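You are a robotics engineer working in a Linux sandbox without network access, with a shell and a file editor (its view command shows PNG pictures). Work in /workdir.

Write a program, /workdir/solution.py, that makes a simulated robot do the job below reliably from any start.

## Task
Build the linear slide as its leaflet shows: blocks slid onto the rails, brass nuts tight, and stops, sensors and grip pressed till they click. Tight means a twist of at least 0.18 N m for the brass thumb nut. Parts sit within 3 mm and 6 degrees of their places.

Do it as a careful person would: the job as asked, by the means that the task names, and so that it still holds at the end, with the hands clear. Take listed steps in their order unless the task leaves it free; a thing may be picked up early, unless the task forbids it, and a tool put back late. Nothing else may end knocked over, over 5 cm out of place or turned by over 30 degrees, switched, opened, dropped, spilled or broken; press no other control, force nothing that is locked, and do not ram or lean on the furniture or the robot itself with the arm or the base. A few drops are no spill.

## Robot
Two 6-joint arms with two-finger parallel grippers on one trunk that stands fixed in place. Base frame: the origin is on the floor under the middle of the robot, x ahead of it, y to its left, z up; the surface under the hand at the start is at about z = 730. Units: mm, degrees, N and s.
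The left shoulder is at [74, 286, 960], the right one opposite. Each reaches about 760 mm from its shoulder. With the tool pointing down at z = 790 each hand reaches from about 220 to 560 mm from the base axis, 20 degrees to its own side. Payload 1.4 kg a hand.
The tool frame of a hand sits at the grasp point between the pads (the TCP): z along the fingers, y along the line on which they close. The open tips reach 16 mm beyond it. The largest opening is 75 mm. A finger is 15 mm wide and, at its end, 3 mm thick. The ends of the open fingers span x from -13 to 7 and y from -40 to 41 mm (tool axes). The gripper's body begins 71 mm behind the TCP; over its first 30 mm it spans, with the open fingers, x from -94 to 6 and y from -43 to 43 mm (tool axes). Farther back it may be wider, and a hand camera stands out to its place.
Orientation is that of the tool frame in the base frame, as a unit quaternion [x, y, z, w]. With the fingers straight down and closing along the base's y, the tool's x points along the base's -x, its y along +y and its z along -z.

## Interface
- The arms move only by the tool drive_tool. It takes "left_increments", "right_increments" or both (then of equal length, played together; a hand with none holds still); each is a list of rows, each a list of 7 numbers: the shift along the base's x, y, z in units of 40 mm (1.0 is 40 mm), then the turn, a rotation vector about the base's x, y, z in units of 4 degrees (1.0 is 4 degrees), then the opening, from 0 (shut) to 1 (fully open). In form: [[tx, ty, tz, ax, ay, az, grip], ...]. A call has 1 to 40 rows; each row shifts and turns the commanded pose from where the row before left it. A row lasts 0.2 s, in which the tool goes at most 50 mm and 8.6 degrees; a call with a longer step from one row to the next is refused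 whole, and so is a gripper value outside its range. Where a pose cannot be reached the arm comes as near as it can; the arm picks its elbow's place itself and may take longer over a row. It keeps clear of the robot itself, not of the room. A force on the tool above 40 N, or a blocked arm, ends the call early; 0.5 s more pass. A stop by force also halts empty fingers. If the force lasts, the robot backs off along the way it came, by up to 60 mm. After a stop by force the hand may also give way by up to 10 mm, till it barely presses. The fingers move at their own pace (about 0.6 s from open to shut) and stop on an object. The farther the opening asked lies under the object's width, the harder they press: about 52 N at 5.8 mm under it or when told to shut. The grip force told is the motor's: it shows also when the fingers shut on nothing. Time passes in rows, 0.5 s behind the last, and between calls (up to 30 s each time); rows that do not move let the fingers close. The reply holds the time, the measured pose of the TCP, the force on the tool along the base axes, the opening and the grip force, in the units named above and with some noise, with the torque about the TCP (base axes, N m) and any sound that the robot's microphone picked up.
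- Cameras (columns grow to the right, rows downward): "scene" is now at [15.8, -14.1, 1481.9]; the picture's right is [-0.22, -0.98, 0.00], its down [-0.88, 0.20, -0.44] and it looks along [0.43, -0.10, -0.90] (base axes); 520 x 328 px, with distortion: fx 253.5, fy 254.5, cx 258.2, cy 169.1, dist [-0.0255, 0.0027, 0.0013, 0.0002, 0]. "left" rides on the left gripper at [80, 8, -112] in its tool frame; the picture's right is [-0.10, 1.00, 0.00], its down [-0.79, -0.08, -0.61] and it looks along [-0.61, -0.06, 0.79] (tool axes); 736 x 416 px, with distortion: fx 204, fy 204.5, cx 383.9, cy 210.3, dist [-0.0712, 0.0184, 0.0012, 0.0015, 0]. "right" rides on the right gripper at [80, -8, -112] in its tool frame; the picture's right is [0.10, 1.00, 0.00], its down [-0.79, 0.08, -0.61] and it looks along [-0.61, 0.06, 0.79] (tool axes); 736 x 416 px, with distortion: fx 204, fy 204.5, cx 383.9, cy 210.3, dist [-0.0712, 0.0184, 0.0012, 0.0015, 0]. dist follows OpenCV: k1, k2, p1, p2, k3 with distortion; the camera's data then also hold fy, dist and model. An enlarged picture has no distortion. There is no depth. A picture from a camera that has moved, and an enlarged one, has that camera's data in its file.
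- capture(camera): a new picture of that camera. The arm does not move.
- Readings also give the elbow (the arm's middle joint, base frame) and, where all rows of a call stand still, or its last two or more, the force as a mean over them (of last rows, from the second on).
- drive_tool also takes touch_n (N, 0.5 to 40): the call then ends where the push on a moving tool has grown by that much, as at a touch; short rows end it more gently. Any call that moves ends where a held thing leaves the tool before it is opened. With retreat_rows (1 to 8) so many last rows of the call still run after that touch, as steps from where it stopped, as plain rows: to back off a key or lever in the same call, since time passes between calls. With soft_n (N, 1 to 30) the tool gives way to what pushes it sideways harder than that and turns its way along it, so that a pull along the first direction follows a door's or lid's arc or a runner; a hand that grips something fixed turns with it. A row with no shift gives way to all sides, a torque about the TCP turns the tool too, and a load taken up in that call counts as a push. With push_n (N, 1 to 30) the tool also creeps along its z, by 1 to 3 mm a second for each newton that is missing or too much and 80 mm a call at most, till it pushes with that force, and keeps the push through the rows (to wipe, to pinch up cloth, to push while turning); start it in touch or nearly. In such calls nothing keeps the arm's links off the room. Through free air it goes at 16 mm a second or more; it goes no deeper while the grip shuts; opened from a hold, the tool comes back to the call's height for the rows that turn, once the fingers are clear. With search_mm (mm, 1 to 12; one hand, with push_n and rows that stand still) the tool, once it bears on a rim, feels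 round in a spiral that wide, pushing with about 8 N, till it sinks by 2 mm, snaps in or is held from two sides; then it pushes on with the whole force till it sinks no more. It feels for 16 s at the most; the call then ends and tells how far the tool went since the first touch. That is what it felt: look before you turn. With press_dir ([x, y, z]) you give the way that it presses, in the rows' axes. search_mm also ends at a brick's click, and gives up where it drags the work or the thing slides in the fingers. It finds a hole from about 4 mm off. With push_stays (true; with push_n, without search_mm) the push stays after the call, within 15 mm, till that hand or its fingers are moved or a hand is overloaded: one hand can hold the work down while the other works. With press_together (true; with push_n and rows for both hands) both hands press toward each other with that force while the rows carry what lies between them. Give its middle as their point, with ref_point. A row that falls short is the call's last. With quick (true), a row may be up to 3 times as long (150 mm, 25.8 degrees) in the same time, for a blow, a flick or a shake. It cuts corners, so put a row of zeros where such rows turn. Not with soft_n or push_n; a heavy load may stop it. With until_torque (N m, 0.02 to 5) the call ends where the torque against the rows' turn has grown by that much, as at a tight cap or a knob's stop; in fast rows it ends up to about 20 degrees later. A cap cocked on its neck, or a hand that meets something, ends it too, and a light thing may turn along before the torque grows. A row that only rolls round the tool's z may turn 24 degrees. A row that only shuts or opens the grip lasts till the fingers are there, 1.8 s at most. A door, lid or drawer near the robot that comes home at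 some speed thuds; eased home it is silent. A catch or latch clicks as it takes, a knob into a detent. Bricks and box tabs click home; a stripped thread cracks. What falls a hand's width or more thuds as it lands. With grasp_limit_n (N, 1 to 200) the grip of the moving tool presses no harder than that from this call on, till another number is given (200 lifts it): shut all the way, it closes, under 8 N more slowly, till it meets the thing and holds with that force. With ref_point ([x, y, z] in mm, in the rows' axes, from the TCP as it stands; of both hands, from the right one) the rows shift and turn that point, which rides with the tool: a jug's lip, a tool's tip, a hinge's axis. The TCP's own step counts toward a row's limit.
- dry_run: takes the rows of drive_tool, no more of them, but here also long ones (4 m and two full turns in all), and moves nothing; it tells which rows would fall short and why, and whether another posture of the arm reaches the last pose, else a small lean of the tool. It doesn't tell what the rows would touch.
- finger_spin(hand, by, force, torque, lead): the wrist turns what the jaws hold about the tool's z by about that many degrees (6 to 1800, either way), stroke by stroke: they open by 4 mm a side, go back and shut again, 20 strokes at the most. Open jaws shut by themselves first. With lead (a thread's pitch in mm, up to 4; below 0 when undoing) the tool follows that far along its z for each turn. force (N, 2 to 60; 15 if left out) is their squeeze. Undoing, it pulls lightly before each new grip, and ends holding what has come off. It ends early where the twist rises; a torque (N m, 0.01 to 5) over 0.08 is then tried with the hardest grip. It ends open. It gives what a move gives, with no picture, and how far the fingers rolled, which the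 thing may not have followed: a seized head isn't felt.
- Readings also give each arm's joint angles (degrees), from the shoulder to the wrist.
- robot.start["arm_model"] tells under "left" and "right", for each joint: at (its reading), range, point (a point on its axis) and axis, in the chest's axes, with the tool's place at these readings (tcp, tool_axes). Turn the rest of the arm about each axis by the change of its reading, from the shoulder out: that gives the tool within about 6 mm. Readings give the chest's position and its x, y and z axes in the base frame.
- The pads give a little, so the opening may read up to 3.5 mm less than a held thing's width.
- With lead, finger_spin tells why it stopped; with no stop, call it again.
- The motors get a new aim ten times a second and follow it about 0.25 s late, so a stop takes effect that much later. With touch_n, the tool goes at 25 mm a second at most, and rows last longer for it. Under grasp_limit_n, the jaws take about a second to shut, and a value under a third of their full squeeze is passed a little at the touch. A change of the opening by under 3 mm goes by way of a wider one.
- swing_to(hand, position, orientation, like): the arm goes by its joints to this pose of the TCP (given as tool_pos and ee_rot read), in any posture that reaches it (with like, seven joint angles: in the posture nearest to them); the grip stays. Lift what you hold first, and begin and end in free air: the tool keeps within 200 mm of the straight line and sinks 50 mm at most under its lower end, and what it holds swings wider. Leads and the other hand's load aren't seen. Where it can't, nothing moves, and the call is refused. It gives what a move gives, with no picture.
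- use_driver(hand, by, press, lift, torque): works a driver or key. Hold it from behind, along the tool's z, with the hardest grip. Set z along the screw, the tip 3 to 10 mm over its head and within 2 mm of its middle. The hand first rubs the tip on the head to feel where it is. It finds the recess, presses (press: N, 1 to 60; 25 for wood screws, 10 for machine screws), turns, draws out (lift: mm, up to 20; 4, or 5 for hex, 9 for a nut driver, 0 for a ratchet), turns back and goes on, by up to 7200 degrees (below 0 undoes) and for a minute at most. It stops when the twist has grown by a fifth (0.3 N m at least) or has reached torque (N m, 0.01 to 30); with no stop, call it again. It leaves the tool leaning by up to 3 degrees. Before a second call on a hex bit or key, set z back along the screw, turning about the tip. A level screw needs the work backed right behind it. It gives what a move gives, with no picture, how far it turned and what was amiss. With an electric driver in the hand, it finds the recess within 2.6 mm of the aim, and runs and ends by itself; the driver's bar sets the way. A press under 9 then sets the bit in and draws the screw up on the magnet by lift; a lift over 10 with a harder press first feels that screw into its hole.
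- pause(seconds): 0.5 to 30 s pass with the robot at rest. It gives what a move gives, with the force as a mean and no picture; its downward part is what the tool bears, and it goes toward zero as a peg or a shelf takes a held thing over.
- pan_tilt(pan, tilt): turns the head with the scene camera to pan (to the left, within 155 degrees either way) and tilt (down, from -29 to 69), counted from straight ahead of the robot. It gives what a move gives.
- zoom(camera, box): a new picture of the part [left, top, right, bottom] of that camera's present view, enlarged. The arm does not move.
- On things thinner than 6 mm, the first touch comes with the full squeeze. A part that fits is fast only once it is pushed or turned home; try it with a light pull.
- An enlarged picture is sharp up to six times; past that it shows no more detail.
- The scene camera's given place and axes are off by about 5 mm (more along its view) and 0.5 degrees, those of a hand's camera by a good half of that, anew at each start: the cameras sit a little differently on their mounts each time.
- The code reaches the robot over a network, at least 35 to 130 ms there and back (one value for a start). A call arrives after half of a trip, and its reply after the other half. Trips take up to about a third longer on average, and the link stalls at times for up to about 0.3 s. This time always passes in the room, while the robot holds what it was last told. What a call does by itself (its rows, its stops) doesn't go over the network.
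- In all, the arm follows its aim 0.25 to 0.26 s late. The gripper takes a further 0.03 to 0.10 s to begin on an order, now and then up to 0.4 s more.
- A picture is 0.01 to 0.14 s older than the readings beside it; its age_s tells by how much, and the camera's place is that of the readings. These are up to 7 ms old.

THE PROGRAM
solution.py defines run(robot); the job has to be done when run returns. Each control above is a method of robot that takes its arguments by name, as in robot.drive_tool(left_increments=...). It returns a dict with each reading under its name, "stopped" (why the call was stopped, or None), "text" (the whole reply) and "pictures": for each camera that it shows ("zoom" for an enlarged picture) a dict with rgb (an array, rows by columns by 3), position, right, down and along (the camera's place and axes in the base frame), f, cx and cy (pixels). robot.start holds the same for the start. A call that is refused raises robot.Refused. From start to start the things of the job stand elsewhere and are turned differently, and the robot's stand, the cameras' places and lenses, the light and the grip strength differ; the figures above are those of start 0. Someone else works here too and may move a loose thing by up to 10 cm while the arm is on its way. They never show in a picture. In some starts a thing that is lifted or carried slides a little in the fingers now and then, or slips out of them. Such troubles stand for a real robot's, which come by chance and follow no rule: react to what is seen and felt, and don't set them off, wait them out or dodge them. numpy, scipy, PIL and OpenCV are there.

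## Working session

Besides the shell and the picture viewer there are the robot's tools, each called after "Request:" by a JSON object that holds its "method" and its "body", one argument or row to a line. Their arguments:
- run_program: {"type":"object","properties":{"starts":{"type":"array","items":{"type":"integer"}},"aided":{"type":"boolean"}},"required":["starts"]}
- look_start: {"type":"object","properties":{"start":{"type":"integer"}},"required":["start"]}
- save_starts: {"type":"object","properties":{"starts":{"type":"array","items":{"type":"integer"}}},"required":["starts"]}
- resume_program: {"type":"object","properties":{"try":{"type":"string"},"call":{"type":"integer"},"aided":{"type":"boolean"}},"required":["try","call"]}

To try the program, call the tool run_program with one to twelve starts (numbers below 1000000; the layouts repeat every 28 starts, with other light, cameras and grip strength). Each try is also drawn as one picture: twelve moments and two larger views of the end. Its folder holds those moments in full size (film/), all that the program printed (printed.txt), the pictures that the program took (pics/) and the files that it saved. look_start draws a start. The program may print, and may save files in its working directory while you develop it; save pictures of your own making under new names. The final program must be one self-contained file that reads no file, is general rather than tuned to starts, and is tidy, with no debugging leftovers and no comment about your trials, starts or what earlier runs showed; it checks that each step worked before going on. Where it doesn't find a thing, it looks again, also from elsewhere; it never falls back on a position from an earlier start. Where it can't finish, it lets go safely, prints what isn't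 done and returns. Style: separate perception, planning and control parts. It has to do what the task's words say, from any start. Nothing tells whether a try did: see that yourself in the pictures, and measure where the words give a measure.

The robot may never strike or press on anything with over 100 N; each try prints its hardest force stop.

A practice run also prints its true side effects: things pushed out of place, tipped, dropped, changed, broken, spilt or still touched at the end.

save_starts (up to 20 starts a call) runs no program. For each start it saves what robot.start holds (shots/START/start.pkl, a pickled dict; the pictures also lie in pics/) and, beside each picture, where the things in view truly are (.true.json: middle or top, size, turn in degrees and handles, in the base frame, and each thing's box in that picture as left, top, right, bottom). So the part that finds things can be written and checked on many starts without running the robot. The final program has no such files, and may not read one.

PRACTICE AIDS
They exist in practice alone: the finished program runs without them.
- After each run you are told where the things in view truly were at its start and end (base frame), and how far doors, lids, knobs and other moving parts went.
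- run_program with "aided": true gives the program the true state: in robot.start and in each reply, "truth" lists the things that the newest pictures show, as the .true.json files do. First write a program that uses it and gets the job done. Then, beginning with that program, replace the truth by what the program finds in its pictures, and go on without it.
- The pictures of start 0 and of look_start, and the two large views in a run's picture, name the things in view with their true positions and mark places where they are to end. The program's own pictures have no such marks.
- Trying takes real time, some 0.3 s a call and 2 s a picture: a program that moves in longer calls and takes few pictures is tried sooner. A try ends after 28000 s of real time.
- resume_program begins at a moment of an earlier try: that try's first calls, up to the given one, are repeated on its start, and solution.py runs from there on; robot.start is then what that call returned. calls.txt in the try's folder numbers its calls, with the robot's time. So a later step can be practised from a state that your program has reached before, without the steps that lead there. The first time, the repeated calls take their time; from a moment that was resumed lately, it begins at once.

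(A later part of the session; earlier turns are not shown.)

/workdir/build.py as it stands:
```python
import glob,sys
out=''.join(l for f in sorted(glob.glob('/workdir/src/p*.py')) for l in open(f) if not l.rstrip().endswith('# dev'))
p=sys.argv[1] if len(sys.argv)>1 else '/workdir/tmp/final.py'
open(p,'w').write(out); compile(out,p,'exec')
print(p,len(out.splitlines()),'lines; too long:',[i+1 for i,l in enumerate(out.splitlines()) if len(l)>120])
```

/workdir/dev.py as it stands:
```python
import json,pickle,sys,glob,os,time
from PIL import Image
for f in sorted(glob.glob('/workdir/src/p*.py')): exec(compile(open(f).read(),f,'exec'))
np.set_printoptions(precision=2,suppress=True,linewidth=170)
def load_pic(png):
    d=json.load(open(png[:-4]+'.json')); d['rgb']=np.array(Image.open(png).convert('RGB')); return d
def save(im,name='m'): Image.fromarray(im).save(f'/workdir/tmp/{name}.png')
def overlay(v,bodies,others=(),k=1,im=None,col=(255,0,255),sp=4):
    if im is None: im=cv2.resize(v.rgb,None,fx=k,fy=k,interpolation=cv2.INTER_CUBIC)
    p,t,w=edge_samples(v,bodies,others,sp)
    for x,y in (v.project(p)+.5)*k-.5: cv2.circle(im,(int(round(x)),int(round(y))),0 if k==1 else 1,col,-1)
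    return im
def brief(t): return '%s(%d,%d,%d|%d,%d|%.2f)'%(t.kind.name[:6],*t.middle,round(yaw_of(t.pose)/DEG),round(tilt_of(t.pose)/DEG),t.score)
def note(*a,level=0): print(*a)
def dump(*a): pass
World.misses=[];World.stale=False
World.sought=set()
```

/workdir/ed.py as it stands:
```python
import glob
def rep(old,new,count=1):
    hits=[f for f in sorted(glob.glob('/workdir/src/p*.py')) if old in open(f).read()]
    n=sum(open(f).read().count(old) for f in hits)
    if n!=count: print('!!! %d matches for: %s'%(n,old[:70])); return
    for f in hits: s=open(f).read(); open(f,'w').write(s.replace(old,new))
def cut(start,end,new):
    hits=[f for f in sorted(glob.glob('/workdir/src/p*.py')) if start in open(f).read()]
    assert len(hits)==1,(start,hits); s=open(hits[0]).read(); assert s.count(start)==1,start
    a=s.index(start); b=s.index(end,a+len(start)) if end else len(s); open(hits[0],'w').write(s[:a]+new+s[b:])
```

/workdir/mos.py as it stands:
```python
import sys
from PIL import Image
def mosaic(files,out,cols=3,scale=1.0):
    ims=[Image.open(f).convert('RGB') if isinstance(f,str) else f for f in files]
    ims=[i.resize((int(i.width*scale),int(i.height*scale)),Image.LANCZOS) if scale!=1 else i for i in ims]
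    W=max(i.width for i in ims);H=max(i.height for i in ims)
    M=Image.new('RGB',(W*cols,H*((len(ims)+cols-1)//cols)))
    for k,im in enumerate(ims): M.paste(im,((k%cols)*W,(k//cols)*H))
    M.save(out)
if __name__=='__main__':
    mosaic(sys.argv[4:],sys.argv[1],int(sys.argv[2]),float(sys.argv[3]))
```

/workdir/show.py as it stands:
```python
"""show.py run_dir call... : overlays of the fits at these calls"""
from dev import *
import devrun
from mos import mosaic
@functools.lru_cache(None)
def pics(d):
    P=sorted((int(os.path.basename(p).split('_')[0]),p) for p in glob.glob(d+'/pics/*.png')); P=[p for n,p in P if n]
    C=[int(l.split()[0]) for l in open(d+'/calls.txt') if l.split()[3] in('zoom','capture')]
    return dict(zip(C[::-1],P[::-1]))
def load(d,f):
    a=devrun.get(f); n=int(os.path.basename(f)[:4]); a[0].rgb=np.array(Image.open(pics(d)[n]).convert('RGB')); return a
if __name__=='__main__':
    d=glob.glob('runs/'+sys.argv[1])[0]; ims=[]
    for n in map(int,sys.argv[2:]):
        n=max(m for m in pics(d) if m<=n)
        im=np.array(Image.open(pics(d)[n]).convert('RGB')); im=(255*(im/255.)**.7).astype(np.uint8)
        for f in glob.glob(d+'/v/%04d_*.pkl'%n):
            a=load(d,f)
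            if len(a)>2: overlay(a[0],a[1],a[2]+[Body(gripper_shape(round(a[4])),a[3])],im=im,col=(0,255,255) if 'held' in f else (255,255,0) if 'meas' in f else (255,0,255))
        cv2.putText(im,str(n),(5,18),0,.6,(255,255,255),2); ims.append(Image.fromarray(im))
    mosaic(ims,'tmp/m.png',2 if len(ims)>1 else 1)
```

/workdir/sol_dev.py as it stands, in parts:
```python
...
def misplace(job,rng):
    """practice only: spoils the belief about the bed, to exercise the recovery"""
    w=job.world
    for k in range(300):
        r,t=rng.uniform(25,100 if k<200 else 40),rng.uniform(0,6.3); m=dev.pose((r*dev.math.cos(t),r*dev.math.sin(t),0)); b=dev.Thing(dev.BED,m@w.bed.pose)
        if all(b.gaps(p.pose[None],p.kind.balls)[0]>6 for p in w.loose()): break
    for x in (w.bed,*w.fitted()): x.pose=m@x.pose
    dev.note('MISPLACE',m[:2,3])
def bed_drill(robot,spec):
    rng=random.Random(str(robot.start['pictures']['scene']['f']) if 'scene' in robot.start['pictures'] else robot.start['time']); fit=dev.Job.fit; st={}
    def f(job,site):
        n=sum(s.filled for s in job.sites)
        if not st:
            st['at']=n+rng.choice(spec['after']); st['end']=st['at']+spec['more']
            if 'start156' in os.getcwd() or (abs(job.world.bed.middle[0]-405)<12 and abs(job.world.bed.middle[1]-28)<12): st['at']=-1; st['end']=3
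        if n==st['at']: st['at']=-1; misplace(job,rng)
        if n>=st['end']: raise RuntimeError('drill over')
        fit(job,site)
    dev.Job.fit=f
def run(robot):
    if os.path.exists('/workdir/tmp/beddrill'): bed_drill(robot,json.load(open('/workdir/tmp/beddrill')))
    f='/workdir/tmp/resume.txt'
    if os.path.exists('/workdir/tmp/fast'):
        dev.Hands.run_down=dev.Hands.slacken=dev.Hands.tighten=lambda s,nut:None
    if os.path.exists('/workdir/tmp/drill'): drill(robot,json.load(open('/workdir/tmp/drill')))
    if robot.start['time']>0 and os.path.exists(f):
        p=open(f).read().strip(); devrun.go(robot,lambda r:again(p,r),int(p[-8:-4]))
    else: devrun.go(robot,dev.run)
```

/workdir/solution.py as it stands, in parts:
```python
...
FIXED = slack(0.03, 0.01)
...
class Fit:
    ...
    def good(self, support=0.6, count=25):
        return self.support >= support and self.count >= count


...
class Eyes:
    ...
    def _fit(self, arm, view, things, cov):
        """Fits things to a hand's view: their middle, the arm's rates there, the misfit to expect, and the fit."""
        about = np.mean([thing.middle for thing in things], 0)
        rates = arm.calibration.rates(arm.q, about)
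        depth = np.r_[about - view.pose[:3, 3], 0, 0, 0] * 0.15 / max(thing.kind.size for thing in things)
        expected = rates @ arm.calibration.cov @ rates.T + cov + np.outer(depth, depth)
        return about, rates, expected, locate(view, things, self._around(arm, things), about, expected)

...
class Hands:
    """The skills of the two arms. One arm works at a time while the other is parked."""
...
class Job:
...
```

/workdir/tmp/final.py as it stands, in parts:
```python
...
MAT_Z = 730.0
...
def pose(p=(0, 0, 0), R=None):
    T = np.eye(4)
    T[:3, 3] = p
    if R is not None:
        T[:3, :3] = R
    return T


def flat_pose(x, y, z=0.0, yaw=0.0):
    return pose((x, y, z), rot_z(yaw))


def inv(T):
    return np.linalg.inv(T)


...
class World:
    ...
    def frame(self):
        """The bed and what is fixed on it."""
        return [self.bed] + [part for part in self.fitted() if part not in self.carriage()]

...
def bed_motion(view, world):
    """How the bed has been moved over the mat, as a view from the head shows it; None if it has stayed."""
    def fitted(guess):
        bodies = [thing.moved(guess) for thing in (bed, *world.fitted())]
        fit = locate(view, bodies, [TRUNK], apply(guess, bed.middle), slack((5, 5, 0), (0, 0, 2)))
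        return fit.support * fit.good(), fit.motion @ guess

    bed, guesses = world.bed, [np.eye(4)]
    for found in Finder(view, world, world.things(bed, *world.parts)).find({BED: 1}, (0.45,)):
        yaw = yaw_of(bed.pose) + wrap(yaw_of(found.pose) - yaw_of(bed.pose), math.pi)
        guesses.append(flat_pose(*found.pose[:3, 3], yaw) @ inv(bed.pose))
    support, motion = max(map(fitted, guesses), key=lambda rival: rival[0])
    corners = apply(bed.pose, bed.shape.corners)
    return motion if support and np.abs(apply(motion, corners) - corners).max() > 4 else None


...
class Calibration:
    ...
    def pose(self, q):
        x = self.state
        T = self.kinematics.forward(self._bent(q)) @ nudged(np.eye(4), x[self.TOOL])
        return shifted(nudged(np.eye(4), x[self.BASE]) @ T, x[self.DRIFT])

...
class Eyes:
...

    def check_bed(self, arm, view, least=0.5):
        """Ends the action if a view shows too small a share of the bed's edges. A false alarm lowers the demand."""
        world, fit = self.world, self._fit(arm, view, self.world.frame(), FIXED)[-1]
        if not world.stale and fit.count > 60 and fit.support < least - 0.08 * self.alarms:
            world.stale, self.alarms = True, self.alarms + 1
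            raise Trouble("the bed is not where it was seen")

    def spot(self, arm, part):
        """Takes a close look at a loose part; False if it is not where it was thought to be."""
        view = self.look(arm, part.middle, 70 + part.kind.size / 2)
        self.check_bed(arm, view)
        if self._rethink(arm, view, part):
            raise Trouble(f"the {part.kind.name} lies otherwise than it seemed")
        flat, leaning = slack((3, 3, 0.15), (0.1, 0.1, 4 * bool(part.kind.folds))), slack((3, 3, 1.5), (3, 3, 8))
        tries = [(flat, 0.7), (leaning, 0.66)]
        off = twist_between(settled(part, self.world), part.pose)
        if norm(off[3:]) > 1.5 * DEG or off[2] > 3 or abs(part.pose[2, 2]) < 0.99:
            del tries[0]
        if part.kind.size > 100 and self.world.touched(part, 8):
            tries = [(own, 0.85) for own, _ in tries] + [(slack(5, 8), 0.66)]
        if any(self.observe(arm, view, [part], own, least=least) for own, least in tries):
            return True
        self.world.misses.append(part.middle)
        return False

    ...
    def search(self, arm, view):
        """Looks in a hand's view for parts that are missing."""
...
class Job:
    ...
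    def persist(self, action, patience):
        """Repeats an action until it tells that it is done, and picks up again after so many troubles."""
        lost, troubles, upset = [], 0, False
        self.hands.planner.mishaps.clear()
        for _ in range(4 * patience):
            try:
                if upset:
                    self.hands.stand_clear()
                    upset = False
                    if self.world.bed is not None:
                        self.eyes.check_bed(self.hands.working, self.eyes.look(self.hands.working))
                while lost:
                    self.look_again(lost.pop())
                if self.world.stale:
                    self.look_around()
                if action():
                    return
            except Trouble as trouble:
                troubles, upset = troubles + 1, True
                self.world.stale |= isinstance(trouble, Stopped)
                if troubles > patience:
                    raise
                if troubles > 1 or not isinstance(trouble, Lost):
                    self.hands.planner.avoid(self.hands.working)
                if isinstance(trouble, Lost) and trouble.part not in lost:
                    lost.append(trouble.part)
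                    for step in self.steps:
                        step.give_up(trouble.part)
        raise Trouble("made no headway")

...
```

```bash
cd /workdir && cat > tmp/e.py <<'EOF'
from ed import *
rep('''flat_pose(*found.pose[:3, 3], yaw) @ inv(bed.pose)''','''flat_pose(*found.pose[:2, 3], MAT_Z, yaw) @ inv(bed.pose)''')
EOF
python tmp/e.py; cat > tmp/a.py <<'EOF'
import glob,re
tot=0;low=[]
for d in sorted(sum((glob.glob('runs/%s_start*'%r) for r in ('039','044','047','048','050')),[])):
    best={};cnt={}
    for l in open(d+'/log.txt'):
        m=re.search(r'^0\|(\d+) .*see bed (\d+) ([\d.]+) (\d+)',l)
        if m and int(m.group(1))>30:
            n=int(m.group(1)); best[n]=max(best.get(n,0),float(m.group(3))); cnt.setdefault(n,int(m.group(4)))
    tot+=len(best); x=[(n,s,cnt[n]) for n,s in best.items() if s<.74 and cnt[n]>60]
    if x: print(d[5:],x[:8],len(x))
print(tot)
EOF
python tmp/a.py; grep -n "def resting_place" -A22 src/p7_plan.py; sed -n 260,365p src/p8_skills.py
```

```text
039_start55 [(211, 0.73, 363), (213, 0.73, 378)] 2
039_start57 [(714, 0.7, 100)] 1
044_start68 [(1268, 0.48, 149)] 1
048_start61 [(472, 0.73, 186)] 1
048_start84 [(724, 0.28, 567)] 1
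8742
222:    def resting_place(self, arm):
223-        """A pose on the free mat in which an arm can leave what it holds, or else the one that it was taken from."""
224-        part, others = arm.held, self.world.things(arm.held)
225-        poses = np.array([flat_pose(spot[0], spot[1], 0, heading) @ pose(R=part.pose[:3, :3])
226-                          for spot in self.free_spots(part.kind) for heading in HEADINGS] + [arm.taken_from])
227-        poses[:, 2, 3] += MAT_Z - apply_all(poses, part.shape.corners)[..., 2].min(1)
228-        cost = self.cost(arm, poses @ inv(arm.in_hand), arm.width + 8, others)
229-        cost += lack(np.min([thing.gaps(poses, part.kind.balls) for thing in others], 0), 20, 2)
230-        return poses[cost.argmin() if np.isfinite(cost.min()) else -1]
231-
232-    def best_pose(self, tools, opening, things, extra=0.0, limit=np.inf):
233-        """The cheapest arm and pose, or None. An extra cost may be given for each arm and pose."""
234-        costs = np.array([self.cost(arm, tools, opening, things) for arm in self.arms]) + extra
235-        a, i = np.unravel_index(costs.argmin(), costs.shape)
236-        return (self.arms[a], tools[i]) if costs[a, i] < limit else None
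237-
238-    def pusher(self, part, shift, opening, depths):
239-        """The best push with the fingertips at one of the depths below the part's top, or None."""
240-        way, body = unit(shift), Thing(part.kind, part.pose)
241-        body.fitted = not part.tottery
242-        along, others = math.atan2(way[1], way[0]), self.world.things(part)
243-        yielding = set(self.in_the_way(part, shift)) & set(self.world.loose())
244-        staying = [thing for thing in others if thing not in yielding]
        arm = self.hover(middle + 120 * UP)
        for span in (220, 170):
            self.eyes.see_runners(arm, self.eyes.look(arm, middle + 30 * UP, span))
        note(" blocks", [round(self.world.along(b), 1) for b in self.world.fitted(BLOCK)])  # dev

    def reach_carriage(self, arm, tool, opening):
        """Brings a hand down to a pose on the carriage; gives that pose as it turns out to be."""
        table = self.world.fitted(TABLE)[0]
        offset = shifted(tool, -table.middle)
        self.travel(arm, raised(tool, 35), opening)
        for height, across, level in ((18, 2, 4), (0, 1.0, 2)):
            self.eyes.nuts_off(arm)
            arm.settle(shifted(offset, table.middle + height * UP), across, level)
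        return shifted(offset, table.middle)

    def square_carriage(self):
        """Twists a skew table, with the open fingers as a wrench, until the blocks on both rails stand abreast."""
        skew, angle = skew_of(self.eyes.nuts_off(self.working)), 0.0
        if abs(skew) < 1.2 * DEG:
            return
        table = self.world.fitted(TABLE)[0]
        arm, tool = required(self.planner.wrench(table), "square the carriage")
        note("wrench", arm.hand, -math.asin(tool[2, 0]) / DEG, heading_of(tool) / DEG)  # dev
        tool = self.reach_carriage(arm, tool, FULL_OPENING)
        for _ in range(30):
            angle = math.copysign(max(angle * np.sign(skew), 7 * DEG) + DEG, skew)
            arm.glide(turned(tool, UP * angle, apply(tool, TIP)), pace=4.0, free=False)
            skew = skew_of(self.eyes.nuts_off(arm))
            note(" skew", angle / DEG, skew / DEG, twist_between(tool @ pose(TIP), arm.pose @ pose(TIP)) * (1, 1, 1, 57, 57, 57))  # dev
            clamped = abs(twist_between(tool, arm.pose)[5] - angle) > 5 * DEG
            if abs(skew) < 0.5 * DEG or abs(angle) > 20 * DEG or clamped:
                break
        arm.glide(tool, free=False)
        self.lift_off(arm, table)

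    def walk_carriage(self):
        """Takes the carriage by its post and rocks it to the middle. Pushed straight, it would stick and then dart."""
        world, eyes = self.world, self.eyes
        handle, along = world.with_rider(world.fitted(TABLE)[0])[-1], world.bed.pose[:3, 0]
        hold = handle.kind.holds[0]
        arm, tool = required(self.planner.toucher(apply(handle.pose, hold.centre), handle, hold.width + 8),
                             "take the carriage")
        self.reach_carriage(arm, tool, hold.width + 10)
        arm.set_fingers(0)
        offs = eyes.nuts_off(arm)
        force = 1.5
        for _ in range(50):
            left, worst = -(offs.max() + offs.min()) / 2, np.abs(offs).max()
            arm.rock(along * math.copysign(force, left), skew_of(offs))
            offs = eyes.nuts_off(arm)
            before, left = left, -(offs.max() + offs.min()) / 2
            note(" jog", force, before - left, left, 0)  # dev
            if (abs(left) < 0.4 and not 1 < np.abs(offs).max() < worst - 0.1) or force > 7:
                break
            slow = abs(before) - abs(left) < min(abs(left) / 2, 0.6 if force < 3.2 else 0.25)
            force = 1.0 if before * left < 0.2 else force + 0.5 * slow
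        arm.set_fingers(hold.width + 10)
        self.lift_off(arm, handle)

    def centre_carriage(self, allowed):
        for limit in (allowed, 2.5, 2.8, 3.2):
            if np.abs(self.eyes.nuts_off(self.working)).max() < limit:
                return
            self.walk_carriage()
        raise Trouble("could not bring the carriage to the middle")

    def turn(self, arm, nut, tool, start, end, force=0.0):
        """Swings the tool round a nut between two clockwise angles from a pose, while it presses down."""
        arc = [turned(tool, -UP * angle, nut.middle) for angle in np.linspace(start, end, 25)[1:]]
        arm.follow([arm.calibration.joints(T) for T in arc], 18, free=False, force=-UP * force)

    def reach_for(self, nut):
        """Brings a hand over a nut; gives the arm, its grasp at the start of a stroke, and the stroke's angle."""
        arm, tool, sweep = required(self.planner.stroke(nut), "turn the nut")
        note("strokes", arm.hand, -math.asin(tool[2, 0]) / DEG, heading_of(tool) / DEG, sweep / DEG)  # dev
        self.travel(arm, raised(tool, 22), NUT_OPENING)
        return arm, inv(nut.pose) @ tool, sweep

    def run_down(self, nut):
        """Turns a nut down with a light grip, as far as the gap under it can be trusted."""
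        arm, grasp, sweep = self.reach_for(nut)
        left = self.eyes.turn_left(arm, nut) - LAST_TURN
        while left > 45 * DEG:
            count = math.ceil(left / sweep)
            angle = left / count
            for _ in range(min(max(count - 2, 2), 5, count)):
                arm.settle(nut.pose @ grasp, 2.5, 2.5)
                arm.set_fingers(0, grasp_limit_n=15)
                self.turn(arm, nut, nut.pose @ grasp, 0, angle, 0.5)
                nut.pose = raised(nut.pose, -PITCH * angle / (2 * math.pi))
                arm.set_fingers(NUT_OPENING, grasp_limit_n=200)
                self.turn(arm, nut, nut.pose @ grasp, angle, 0)
            before, left = left, self.eyes.turn_left(arm, nut) - LAST_TURN
            if left > before - angle / 2:
                break
        self.lift_off(arm, nut)
        required(left < 1.2 * math.pi, "run the nut down")

    def tighten(self, nut):
        """Turns a nut on in small steps with a firm grip until it is tight."""
        arm, grasp, sweep = self.reach_for(nut)
        most = 0.0
        for _ in range(math.ceil(650 * DEG / sweep)):
            self.eyes.turn_left(arm, nut)
            arm.settle(nut.pose @ grasp, 1.2, 1.8)
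            arm.set_fingers(0, grasp_limit_n=200)
```

```bash
cd /workdir && ./L 048_start84 716 730 | cut -c1-150; echo; ./L 044_start68 1262 1272 | cut -c1-150; ./P show.py 048_start84 724
```

```text
717 1067 sunk [0.62 -0.31 0.8] 0
718 1067 see bed 7 0.96 433 [0.29 -0.0 -0.0] [-0.0 0.0 0.0] chi 1
718 1067 see table 1 1.00 149 [0.1 0.02 -0.1] [-0.0 -0. -0.0] chi 0
718 1067 held grip 0.97 49 [-0.05 0.0 0.1] [-0.0 0.0 0.0]
718 1067 in [0.32 -0.33 0.8] [0.6 0.6 0.0]
719 1069 HEARD snap
719 1069 force 10 [-4.6, 3.3, 10.1] [-0.14 4.33 1.5 0.2 0.4 -0.0] [404.0 -13.6 804.1]
720 1070 pressed 10 True [404.41 -13.88 805.4]
723 1074 see bed 7 0.97 522 [-0.11 -0.1 0.2] [-0. 0.0 0.0] chi 0
723 1074 see table 1 1.00 162 [0.06 0.0 -0.1] [-0.0 -0.0 -0.0] chi 1
723 1074 measure grip 0.96 89 [0.12 -0.2 0.0] [-0.2 -0.2 -0.]
723 1074 seated grip [0.3 -0.06 0.09] 0.32
724 1074 see bed 7 0.28 567 [-0.06 -0.0 0.0] [0. -0. -0.0] chi 0
724 1074 see table 2 0.72 247 [-1.19 1.3 0.0] [0.0 -0.0 0.1] chi 14
724 1074 measure nut 0.29 90 [-0.2 0.1 -0.04] [-0. -0. -0.]
724 1074 measure nut 0.96 133 [-1.24 -0.2 -0.0] [-0. -0.0 -0.]
724 1074 measure nut 0.47 69 [-0.19 0.5 -0.0] [-0. -0. -0.]
724 1074 measure nut 0.75 92 [-0.84 -0.3 -0.0] [0. -0. -0.]
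724 1074 square [-1.36 -1.29 -0.6 -0.6] -1.1 -0.78
724 1074 SITE blue sensor [-50. 73. 14.]
724 1074 LEG blue s(431,228,742|19,0|0.93) left site cost 1.1 hold [0. 0. 16.] x head -71 -0 lean 15 15 [477.66 36.36 744.]
727 1078 see blue sensor 1 0.99 208 [-0.64 0.0 0.1] [0.0 -0.0 -0.5] chi 0
728 1080 settle [0.81 -0.06 0.9] 1
729 1080 see blue sensor 1 0.99 207 [0.01 0.1 -0.3] [0.0 -0.0 -0.0] chi 0
730 1082 settle [0.69 -0.14 0.1] 1

1263 2099 see bed 9 0.94 161 [-0.37 0.7 -0.2] [0.0 0.0 0.1] chi 2
1263 2099 see table 2 0.87 243 [0.24 -0.1 -0.2] [0.0 -0.0 0.] chi 2
1263 2099 held scale bar 1.00 130 [0.04 -0.0 -0.1] [0.0 0.0 0.0]
1263 2099 offer [0.19 1.61 -6.] [-0.2 -0.6 0.0] across 3.01
1264 2100 offer [-3.65 2.35 -6.3] [-0.2 0.2 0.0] across 0.92
1265 2101 offer [-2.69 1.6 -6.64] [-0.3 0.0 -0.0] across 0.46
1267 2105 sunk [0.56 -0.11 0.7] 0
1268 2105 see bed 9 0.48 149 [0.72 0.1 0.1] [-0.0 -0.0 0.0] chi 1
1268 2105 see table 2 0.64 214 [-1.04 0.4 -2.2] [-0. 0.2 0.1] chi 17
1268 2105 see table 10 0.69 571 [-1.18 1.9 -2.2] [-0.0 0.2 -0.3] chi 17
1268 2105 held scale bar 1.00 160 [0.11 0.0 -0.2] [0.0 0.0 0.0]
1268 2105 in [1.88 0.01 2.9] [0.9 0.6 0.0]
1271 2108 see bed 9 0.92 309 [-0.18 0.4 0.9] [0.0 -0.0 0.1] chi 4
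1271 2108 see table 2 0.95 262 [0.06 -1.7 0.0] [0.0 -0.0 0.4] chi 1
1271 2108 measure scale bar 0.99 179 [0.29 0.1 0.8] [0.4 0.3 -0.1]
1271 2108 seated scale bar [-0.2 0.25 0.86] 0.56
1272 2108 see bed 10 0.98 581 [-0.01 0.3 0.1] [-0.0 -0.0 0.0] chi 3
1272 2108 see table 2 0.97 250 [0.12 -0.0 0.0] [0.0 -0.0 0.0] chi 1
1272 2108 measure nut 0.91 103 [0.04 0.9 -0.0] [-0. 0. -0.]
1272 2108 measure nut 0.88 50 [0.18 -0.3 0.0] [-0. 0. 0.]
1272 2108 measure nut 0.88 125 [0.03 1.0 -0.0] [-0. 0.0 -0.]
1272 2108 measure nut 0.90 35 [0.33 0.2 0.0] [-0. 0. 0.]
1272 2108 square [-0.45 0.27 -1.2 0.1] 0.1 0.59
```

```bash
cd /workdir && cat > tmp/e.py <<'EOF'
from ed import *
rep('''    def check_bed(self, arm, view, least=0.5):
        """Ends the action if a view shows too small a share of the bed's edges. A false alarm lowers the demand."""
        world, fit = self.world, self._fit(arm, view, self.world.frame(), FIXED)[-1]
        note("  check bed %.2f %d" % (fit.support, fit.count))  # dev
        if not world.stale and fit.count > 60 and fit.support < least - 0.08 * self.alarms:
            world.stale, self.alarms = True, self.alarms + 1
''','''    def check_bed(self, arm, view, least):
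        """Ends the action if the bed fits neither a view nor a second, wide one. A false alarm lowers the demand."""
        world, fit = self.world, self._fit(arm, view, self.world.frame(), FIXED)[-1]
        note("  check bed %.2f %d" % (fit.support, fit.count))  # dev
        poor = fit.count > 60 and fit.support < least - 0.08 * self.alarms
        if poor and not world.stale and not self._fit(arm, self.look(arm), world.frame(), FIXED)[-1].good(0.78):
            world.stale, self.alarms = True, self.alarms + 1
''')
rep('''        self.check_bed(arm, view)
''','''        self.check_bed(arm, view, 0.5)
''')
rep('''self.eyes.look(self.hands.working))
''','''self.eyes.look(self.hands.working), 0.65)
''')
EOF
python tmp/e.py; python build.py && python lint.py; python - <<'EOF'
s=open('sol_dev.py').read()
a=s.index('def bed_drill'); b=s.index('def run(robot)')
s=s[:a]+'''def bed_drill(robot,spec):
    import time
    rng=random.Random(str(robot.start['pictures']['scene']['f'])); fit=dev.Job.fit; tighten=dev.Hands.tighten; t0=time.time(); st={'at':rng.choice([0,1,3])}
    def f(job,site):
        n=sum(s.filled for s in job.sites)
        if n>=st['at']: st['at']=n+rng.choice([3,4]); misplace(job,rng)
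        fit(job,site)
    dev.Job.fit=f
    line_up=dev.Job.tighten
    def g(job,sites):
        if not st.get('t'): st['t']=1; misplace(job,rng)
        line_up(job,sites)
    dev.Job.tighten=g
    look=dev.Eyes._picture
    def h(s,*a):
        if time.time()-t0>spec['limit']: raise RuntimeError('drill over')
        return look(s,*a)
    dev.Eyes._picture=h
'''+s[b:]
open('sol_dev.py','w').write(s)
EOF
echo '{"limit":1440}' > tmp/beddrill; touch tmp/fast; cp sol_dev.py solution.py
```

```text
/workdir/tmp/final.py 3136 lines; too long: []
unused local __init__ mask
unused local _blank_out mask
3130                 print("Stopped:", trouble)
3132         print("Not done: " + ", ".join(undone) if undone else "The slide is built.")
```

Request:
{"method": "run_program", "body": {
  "starts": [164,165,166,167,168,169]
}}

```text
start 164: the program ran to its end; ended at 1198 s after 903 calls; force stops 0; side effects: none; picture: runs/055_start164/film.png
truly, at the start (base frame, mm): slide bed middle [455.0, 78.0, 742.0], turned -90.0 degrees; slide rail middle [326.0, 44.0, 737.0], turned -94.0 degrees; slide rail middle [247.0, 109.0, 737.0], turned 103.0 degrees; runner block middle [488.0, -137.0, 751.0], turned -93.0 degrees; runner block middle [515.0, -216.0, 751.0], turned -114.0 degrees; runner block middle [669.0, -221.0, 751.0], turned 101.0 degrees; runner block middle [504.0, -303.0, 751.0], turned -3.0 degrees; slide table middle [474.0, 396.0, 748.0], turned -127.0 degrees; white scale bar middle [294.0, 309.0, 737.0], turned 56.0 degrees; brass thumb nut middle [316.0, -104.0, 737.0], turned 173.0 degrees; red end stop middle [280.0, -148.0, 749.0], turned -4.0 degrees; brass thumb nut middle [454.0, -203.0, 737.0], turned 66.0 degrees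; red end stop middle [436.0, -157.0, 749.0], turned 92.0 degrees; brass thumb nut middle [236.0, -95.0, 737.0], turned -148.0 degrees; red end stop middle [612.0, -177.0, 749.0], turned 104.0 degrees; brass thumb nut middle [312.0, -194.0, 737.0], turned -4.0 degrees
truly, at the end (base frame, mm): slide bed middle [455.0, 78.0, 742.0], turned -90.0 degrees; slide rail middle [419.0, 78.0, 751.0], turned -90.0 degrees; slide rail middle [491.0, 79.0, 751.0], turned 90.0 degrees; runner block middle [492.0, 107.0, 767.0], turned -90.0 degrees; runner block middle [419.0, 106.0, 767.0], turned -90.0 degrees; runner block middle [420.0, 49.0, 767.0], turned 90.0 degrees; runner block middle [492.0, 51.0, 767.0], turned 90.0 degrees; slide table middle [457.0, 78.0, 786.0], turned -90.0 degrees; white scale bar middle [382.0, 78.0, 751.0], turned -90.0 degrees; brass thumb nut middle [492.0, 107.0, 789.0], turned 111.0 degrees; red end stop middle [491.0, 164.0, 755.0], turned 41.0 degrees; brass thumb nut middle [420.0, 49.0, 789.0], turned 23.0 degrees; red end stop middle [491.0, -8.0, 755.0], turned 107.0 degrees; brass thumb nut middle [492.0, 51.0, 789.0], turned 167.0 degrees; red end stop middle [419.0, -8.0, 755.0], turned 104.0 degrees; brass thumb nut middle [419.0, 106.0, 789.0], turned -48.0 degrees
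The slide is built.
calls 903 sim 1198 real 1133

start 165: the program ran to its end; ended at 1267 s after 939 calls; force stops 0; side effects: none; picture: runs/055_start165/film.png
truly, at the start (base frame, mm): slide bed middle [505.0, 128.0, 742.0], turned -90.0 degrees; slide rail middle [378.0, 127.0, 737.0], turned -90.0 degrees; slide rail middle [268.0, 141.0, 737.0], turned -87.0 degrees; runner block middle [589.0, -95.0, 751.0], turned 103.0 degrees; runner block middle [598.0, -281.0, 751.0], turned -39.0 degrees; runner block middle [347.0, -87.0, 751.0], turned 18.0 degrees; runner block middle [500.0, -161.0, 751.0], turned -61.0 degrees; slide table middle [567.0, 409.0, 748.0], turned 2.0 degrees; white scale bar middle [444.0, 383.0, 737.0], turned -94.0 degrees; brass thumb nut middle [278.0, -40.0, 737.0], turned 8.0 degrees; red end stop middle [639.0, -29.0, 749.0], turned 179.0 degrees; brass thumb nut middle [320.0, -228.0, 737.0], turned 14.0 degrees; red end stop middle [726.0, -85.0, 749.0], turned 2.0 degrees; brass thumb nut middle [584.0, -215.0, 737.0], turned 159.0 degrees; red end stop middle [374.0, -175.0, 749.0], turned -99.0 degrees; brass thumb nut middle [490.0, -94.0, 737.0], turned -106.0 degrees
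truly, at the end (base frame, mm): slide bed middle [505.0, 128.0, 742.0], turned -90.0 degrees; slide rail middle [541.0, 128.0, 751.0], turned -90.0 degrees; slide rail middle [469.0, 128.0, 751.0], turned -90.0 degrees; runner block middle [470.0, 99.0, 767.0], turned 90.0 degrees; runner block middle [469.0, 156.0, 767.0], turned -91.0 degrees; runner block middle [541.0, 155.0, 767.0], turned -91.0 degrees; runner block middle [541.0, 99.0, 767.0], turned 89.0 degrees; slide table middle [506.0, 128.0, 786.0], turned -90.0 degrees; white scale bar middle [432.0, 128.0, 751.0], turned -90.0 degrees; brass thumb nut middle [541.0, 155.0, 789.0], turned -22.0 degrees; red end stop middle [541.0, 42.0, 755.0], turned -151.0 degrees; brass thumb nut middle [541.0, 99.0, 789.0], turned -16.0 degrees; red end stop middle [469.0, 42.0, 755.0], turned -30.0 degrees; brass thumb nut middle [470.0, 99.0, 789.0], turned 144.0 degrees; red end stop middle [541.0, 214.0, 755.0], turned -85.0 degrees; brass thumb nut middle [469.0, 156.0, 789.0], turned 165.0 degrees
The slide is built.
calls 939 sim 1266 real 1179

start 166: the program ran to its end; ended at 1414 s after 1026 calls; force stops 0; side effects: none; picture: runs/055_start166/film.png
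truly, at the start (base frame, mm): slide bed middle [488.0, -5.0, 742.0], turned 98.0 degrees; slide rail middle [343.0, -13.0, 737.0], turned -91.0 degrees; slide rail middle [281.0, -30.0, 737.0], turned -90.0 degrees; runner block middle [621.0, -287.0, 751.0], turned 13.0 degrees; runner block middle [600.0, -372.0, 751.0], turned 128.0 degrees; runner block middle [521.0, -349.0, 751.0], turned 150.0 degrees; runner block middle [445.0, -334.0, 751.0], turned -95.0 degrees; slide table middle [461.0, 283.0, 748.0], turned -16.0 degrees; white scale bar middle [292.0, 344.0, 737.0], turned 79.0 degrees; brass thumb nut middle [288.0, -302.0, 737.0], turned -19.0 degrees; red end stop middle [554.0, -213.0, 749.0], turned -2.0 degrees; brass thumb nut middle [234.0, -333.0, 737.0], turned -29.0 degrees; red end stop middle [547.0, -285.0, 749.0], turned -48.0 degrees; brass thumb nut middle [290.0, -253.0, 737.0], turned -104.0 degrees; red end stop middle [284.0, -227.0, 749.0], turned 119.0 degrees; brass thumb nut middle [238.0, -138.0, 737.0], turned 95.0 degrees
truly, at the end (base frame, mm): slide bed middle [488.0, -5.0, 742.0], turned 98.0 degrees; slide rail middle [452.0, -10.0, 751.0], turned -82.0 degrees; slide rail middle [523.0, 0.0, 751.0], turned -82.0 degrees; runner block middle [448.0, 18.0, 767.0], turned 98.0 degrees; runner block middle [456.0, -38.0, 767.0], turned -82.0 degrees; runner block middle [527.0, -28.0, 767.0], turned -82.0 degrees; runner block middle [519.0, 28.0, 767.0], turned -82.0 degrees; slide table middle [487.0, -5.0, 786.0], turned -81.0 degrees; white scale bar middle [559.0, 5.0, 751.0], turned 97.0 degrees; brass thumb nut middle [456.0, -38.0, 789.0], turned -127.0 degrees; red end stop middle [464.0, -95.0, 755.0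], turned -54.0 degrees; brass thumb nut middle [448.0, 18.0, 789.0], turned -73.0 degrees; red end stop middle [512.0, 85.0, 755.0], turned -9.0 degrees; brass thumb nut middle [527.0, -28.0, 789.0], turned -171.0 degrees; red end stop middle [441.0, 75.0, 755.0], turned 52.0 degrees; brass thumb nut middle [519.0, 28.0, 789.0], turned 105.0 degrees
The slide is built.
calls 1026 sim 1414 real 1277

start 167: the program ran to its end; ended at 1349 s after 954 calls; force stops 0; side effects: none; picture: runs/055_start167/film.png
truly, at the start (base frame, mm): slide bed middle [405.0, 128.0, 742.0], turned -90.0 degrees; slide rail middle [265.0, 131.0, 737.0], turned -90.0 degrees; slide rail middle [200.0, 101.0, 737.0], turned -96.0 degrees; runner block middle [493.0, -91.0, 751.0], turned -67.0 degrees; runner block middle [555.0, -226.0, 751.0], turned -39.0 degrees; runner block middle [460.0, -171.0, 751.0], turned -63.0 degrees; runner block middle [614.0, -150.0, 751.0], turned -25.0 degrees; slide table middle [569.0, 463.0, 748.0], turned 43.0 degrees; white scale bar middle [275.0, 368.0, 737.0], turned -79.0 degrees; brass thumb nut middle [215.0, -100.0, 737.0], turned -105.0 degrees; red end stop middle [377.0, -160.0, 749.0], turned -53.0 degrees; brass thumb nut middle [188.0, -159.0, 737.0], turned -83.0 degrees; red end stop middle [429.0, -100.0, 749.0], turned -47.0 degrees; brass thumb nut middle [246.0, -203.0, 737.0], turned 110.0 degrees; red end stop middle [277.0, -59.0, 749.0], turned 30.0 degrees; brass thumb nut middle [277.0, -11.0, 737.0], turned 172.0 degrees
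truly, at the end (base frame, mm): slide bed middle [405.0, 128.0, 742.0], turned -90.0 degrees; slide rail middle [441.0, 128.0, 751.0], turned -90.0 degrees; slide rail middle [369.0, 128.0, 751.0], turned -90.0 degrees; runner block middle [441.0, 157.0, 767.0], turned -91.0 degrees; runner block middle [369.0, 100.0, 767.0], turned 90.0 degrees; runner block middle [441.0, 100.0, 767.0], turned 89.0 degrees; runner block middle [369.0, 157.0, 767.0], turned 90.0 degrees; slide table middle [405.0, 128.0, 786.0], turned 91.0 degrees; white scale bar middle [332.0, 128.0, 751.0], turned -90.0 degrees; brass thumb nut middle [369.0, 157.0, 789.0], turned 91.0 degrees; red end stop middle [369.0, 42.0, 755.0], turned -8.0 degrees; brass thumb nut middle [369.0, 100.0, 789.0], turned 130.0 degrees; red end stop middle [369.0, 214.0, 755.0], turned -17.0 degrees; brass thumb nut middle [441.0, 100.0, 789.0], turned 66.0 degrees; red end stop middle [441.0, 214.0, 755.0], turned 75.0 degrees; brass thumb nut middle [441.0, 157.0, 789.0], turned -174.0 degrees
The slide is built.
calls 954 sim 1349 real 1291

start 168: the program ran to its end; ended at 1493 s after 1057 calls; force stops 0; side effects: none; picture: runs/055_start168/film.png
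truly, at the start (base frame, mm): slide bed middle [405.0, -22.0, 742.0], turned -90.0 degrees; slide rail middle [267.0, 9.0, 737.0], turned -92.0 degrees; slide rail middle [206.0, 18.0, 737.0], turned 88.0 degrees; runner block middle [544.0, -361.0, 751.0], turned -56.0 degrees; runner block middle [275.0, -369.0, 751.0], turned -86.0 degrees; runner block middle [516.0, -262.0, 751.0], turned -65.0 degrees; runner block middle [211.0, -414.0, 751.0], turned -8.0 degrees; slide table middle [407.0, 314.0, 748.0], turned 89.0 degrees; white scale bar middle [315.0, 252.0, 737.0], turned 82.0 degrees; brass thumb nut middle [186.0, -352.0, 737.0], turned 160.0 degrees; red end stop middle [205.0, -253.0, 742.0], turned -63.0 degrees; brass thumb nut middle [205.0, -158.0, 737.0], turned 125.0 degrees; red end stop middle [390.0, -335.0, 749.0], turned -37.0 degrees; brass thumb nut middle [219.0, -223.0, 737.0], turned 167.0 degrees; red end stop middle [207.0, -311.0, 749.0], turned -73.0 degrees; brass thumb nut middle [449.0, -298.0, 737.0], turned 144.0 degrees
truly, at the end (base frame, mm): slide bed middle [405.0, -22.0, 742.0], turned -90.0 degrees; slide rail middle [441.0, -22.0, 751.0], turned -90.0 degrees; slide rail middle [369.0, -22.0, 751.0], turned 90.0 degrees; runner block middle [441.0, -13.0, 767.0], turned 91.0 degrees; runner block middle [441.0, -69.0, 767.0], turned 91.0 degrees; runner block middle [369.0, -8.0, 767.0], turned 90.0 degrees; runner block middle [369.0, -64.0, 767.0], turned 90.0 degrees; slide table middle [405.0, -39.0, 786.0], turned 87.0 degrees; white scale bar middle [315.0, 252.0, 737.0], turned 82.0 degrees; brass thumb nut middle [369.0, -64.0, 789.0], turned 178.0 degrees; red end stop middle [369.0, -108.0, 755.0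], turned -60.0 degrees; brass thumb nut middle [369.0, -8.0, 789.0], turned -38.0 degrees; red end stop middle [441.0, -109.0, 755.0], turned -14.0 degrees; brass thumb nut middle [441.0, -69.0, 789.0], turned 153.0 degrees; red end stop middle [369.0, 64.0, 755.0], turned -100.0 degrees; brass thumb nut middle [441.0, -13.0, 789.0], turned 104.0 degrees
Stopped: drill over
Not done: sensors, scale bar
calls 1057 sim 1492 real 1440

start 169: the program ran to its end; ended at 1402 s after 1016 calls; force stops 0; side effects: ls nut2 is still touched; picture: runs/055_start169/film.png
truly, at the start (base frame, mm): slide bed middle [405.0, 28.0, 742.0], turned -90.0 degrees; slide rail middle [179.0, 202.0, 737.0], turned -93.0 degrees; slide rail middle [219.0, 152.0, 737.0], turned -89.0 degrees; runner block middle [503.0, -176.0, 751.0], turned 175.0 degrees; runner block middle [588.0, -229.0, 751.0], turned -13.0 degrees; runner block middle [432.0, -207.0, 751.0], turned -75.0 degrees; runner block middle [198.0, -55.0, 751.0], turned 164.0 degrees; slide table middle [420.0, 346.0, 748.0], turned -80.0 degrees; white scale bar middle [322.0, 347.0, 737.0], turned -91.0 degrees; brass thumb nut middle [196.0, -378.0, 737.0], turned -75.0 degrees; red end stop middle [182.0, -213.0, 749.0], turned 132.0 degrees; brass thumb nut middle [265.0, -137.0, 737.0], turned -31.0 degrees; red end stop middle [414.0, -291.0, 749.0], turned 2.0 degrees; brass thumb nut middle [253.0, -268.0, 737.0], turned -107.0 degrees; red end stop middle [512.0, -259.0, 749.0], turned 156.0 degrees; brass thumb nut middle [273.0, -216.0, 737.0], turned -17.0 degrees
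truly, at the end (base frame, mm): slide bed middle [405.0, 28.0, 742.0], turned -90.0 degrees; slide rail middle [369.0, 28.0, 751.0], turned 90.0 degrees; slide rail middle [385.0, 262.0, 747.0], turned -90.0 degrees; runner block middle [380.0, 310.0, 758.0], turned -90.0 degrees; runner block middle [379.0, 252.0, 762.0], turned 90.0 degrees; runner block middle [368.0, 9.0, 767.0], turned -90.0 degrees; runner block middle [368.0, 74.0, 767.0], turned 90.0 degrees; slide table middle [337.0, 281.0, 770.0], turned -89.0 degrees; white scale bar middle [324.0, 348.0, 737.0], turned -91.0 degrees; brass thumb nut middle [196.0, -378.0, 737.0], turned -75.0 degrees; red end stop middle [369.0, -58.0, 756.0], turned 105.0 degrees; brass thumb nut middle [373.0, 312.0, 779.0], turned 6.0 degrees; red end stop middle [382.0, 349.0, 748.0], turned 74.0 degrees; brass thumb nut middle [414.0, -203.0, 757.0], turned -168.0 degrees; red end stop middle [381.0, 177.0, 762.0], turned -133.0 degrees; brass thumb nut middle [373.0, 254.0, 784.0], turned -135.0 degrees
Stopped: drill over
Stopped: drill over
Not done: nuts, grip, sensors, scale bar
calls 1016 sim 1402 real 1448
```

```bash
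cd /workdir && cp old/solution_053.py solution.py; for s in 164 165 166 167 168 169; do echo == $s; ./L 055_start$s 0 9999 'MISPL|BED|TROUBLE|Error' | cut -c1-70 | sed 's/TROUBLE the bed is not where it was seen/ALARM/' | tr '\n' ';'; echo; done
```

```text
== 164
58 73 MISPLACE [-15.03 64.46];62 77 ALARM;76 84 BEDFOUND [14.98 -64.45 -0.] 0.00;214 278 MISPLACE [88.28 35.84];229 300 ALARM;251 319 BEDFOUND [-88.17 -35.78 0.] 0.03;255 333 TROUBLE the block lies otherwise than it seemed;435 580 MISPLACE [-61.93 32.42];442 592 ALARM;456 600 BEDFOUND [61.9 -32.48 0.] -0.03;540 717 MISPLACE [80.71 -17.42];552 730 BEDFOUND [-80.63 17.44 0.] 0.00;552 730 TROUBLE found no way to bring the nut to its place;670 910 MISPLACE [16.45 -42.09];672 910 ALARM;686 918 BEDFOUND [-16.47 42.1 -0.] 0.01;689 918 MISPLACE [28.51 -84.28];707 945 ALARM;729 964 BEDFOUND [-28.51 84.27 -0.] -0.00;732 973 TROUBLE the grip lies otherwise than it seemed;857 1145 MISPLACE [24.06 87.35];861 1150 ALARM;875 1156 BEDFOUND [-24.1 -87.26 0.] -0.02;
== 165
22 35 MISPLACE [-18.22 -22.75];32 49 ALARM;43 57 BEDFOUND [18.2 22.74 0.] 0.02;185 248 MISPLACE [63.67 17.53];191 259 ALARM;202 266 BEDFOUND [-63.67 -17.64 0.] -0.01;210 289 TROUBLE the block lies otherwise than it seemed;409 568 MISPLACE [36.77 23.89];424 587 ALARM;443 606 BEDFOUND [-36.8 -23.67 -0.] 0.00;527 721 MISPLACE [80.94 -15.05];547 744 ALARM;566 765 BEDFOUND [-80.94 15.06 -0.] -0.01;681 933 MISPLACE [15.23 -27.3];685 937 ALARM;696 945 BEDFOUND [-15.19 27.23 0.] 0.02;790 1084 MISPLACE [-4.13 -55.15];792 1084 ALARM;803 1092 BEDFOUND [4.15 55.11 -0.] 0.00;838 1137 MISPLACE [75.88 33.16];847 1149 BEDFOUND [-75.9 -33.1 -0.] -0.01;847 1149 TROUBLE found no way to bring the blue sensor to its place;
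== 166
130 176 TROUBLE the block did not go where it was pushed;169 225 TROUBLE the block did not go where it was pushed;220 288 MISPLACE [46.01 -9.99];235 310 ALARM;257 330 BEDFOUND [-46.03 10.09 -0.] 0.02;470 640 MISPLACE [60.06 -12.68];475 654 TROUBLE the stop lies otherwise than it seemed;478 657 ALARM;491 664 BEDFOUND [-60.03 12.64 0.] 0.01;530 723 TROUBLE the stop lies otherwise than it seemed;612 842 MISPLACE [-48.82 -28.58];628 865 ALARM;650 884 BEDFOUND [48.81 28.59 0.] -0.03;773 1076 MISPLACE [70.79 12.71];789 1105 ALARM;811 1125 BEDFOUND [-70.87 -12.68 -0.] -0.00;839 1174 MISPLACE [65.17 -69.91];841 1174 ALARM;855 1183 BEDFOUND [-65.11 69.74 0.] -0.03;949 1311 MISPLACE [-65.2 -48.63];969 1338 ALARM;991 1360 BEDFOUND [65.31 48.61 -0.] 0.04;
== 167
70 104 TROUBLE the rail did not go where it was pushed;159 227 MISPLACE [0.39 72.44];179 261 ALARM;201 280 BEDFOUND [-0.34 -72.55 0.] -0.01;381 571 TROUBLE the block lies otherwise than it seemed;469 693 MISPLACE [4.24 -52.63];475 702 ALARM;489 710 BEDFOUND [-4.31 52.67 -0.] 0.01;609 883 MISPLACE [-17.8 23.7];613 889 ALARM;627 896 BEDFOUND [17.89 -23.77 0.] 0.00;722 1054 TROUBLE the nut is not where it was seen;767 1117 MISPLACE [-2.6 -54.79];769 1117 ALARM;786 1125 BEDFOUND [2.51 54.85 -0.] -0.00;789 1125 MISPLACE [37.01 70.57];803 1151 ALARM;828 1172 BEDFOUND [-36.97 -70.66 0.] 0.01;
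== 168
55 79 MISPLACE [37.57 -29.02];74 117 ALARM;88 125 BEDFOUND [-37.65 29.02 0.] -0.03;294 415 MISPLACE [-26.66 -78.38];310 437 TROUBLE the block slipped out of the fingers;313 438 ALARM;328 444 BEDFOUND [26.68 78.33 0.] 0.00;373 511 TROUBLE the block is not where it was seen;527 710 TROUBLE the stop lies otherwise than it seemed;552 753 TROUBLE the stop is not where it was seen;562 765 TROUBLE the stop lies otherwise than it seemed;600 820 MISPLACE [24.01 11.];616 858 TROUBLE the stop lies otherwise than it seemed;637 893 ALARM;659 912 BEDFOUND [-23.9 -10.94 -0.] 0.04;782 1104 TROUBLE the left arm fell short;825 1161 MISPLACE [-25.54 21.99];837 1182 ALARM;859 1200 BEDFOUND [25.44 -22.17 0.] -0.03;929 1312 MISPLACE [-65.11 -57.69];931 1312 ALARM;945 1319 BEDFOUND [65.11 57.46 -0.] 0.01;983 1366 MISPLACE [-48.33 -54.64];1002 1389 ALARM;1028 1443 ALARM;1046 1486 ALARM;
== 169
82 120 TROUBLE the rail did not go where it was pushed;187 275 MISPLACE [60.73 8.42];202 301 ALARM;224 321 BEDFOUND [-60.95 -8.57 0.] -0.04;280 413 TROUBLE the block lies otherwise than it seemed;426 610 MISPLACE [-18.42 -33.01];443 631 ALARM;465 648 BEDFOUND [18.56 33.01 0.] 0.02;561 774 MISPLACE [24.88 -7.14];572 788 ALARM;586 794 BEDFOUND [-24.81 7.14 -0.] 0.01;690 945 MISPLACE [6.42 -31.1];705 966 ALARM;727 984 BEDFOUND [-6.44 31.2 0.] -0.00;743 1016 ALARM;790 1082 ALARM;887 1219 ALARM;982 1352 TROUBLE the nut does not go in;
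```

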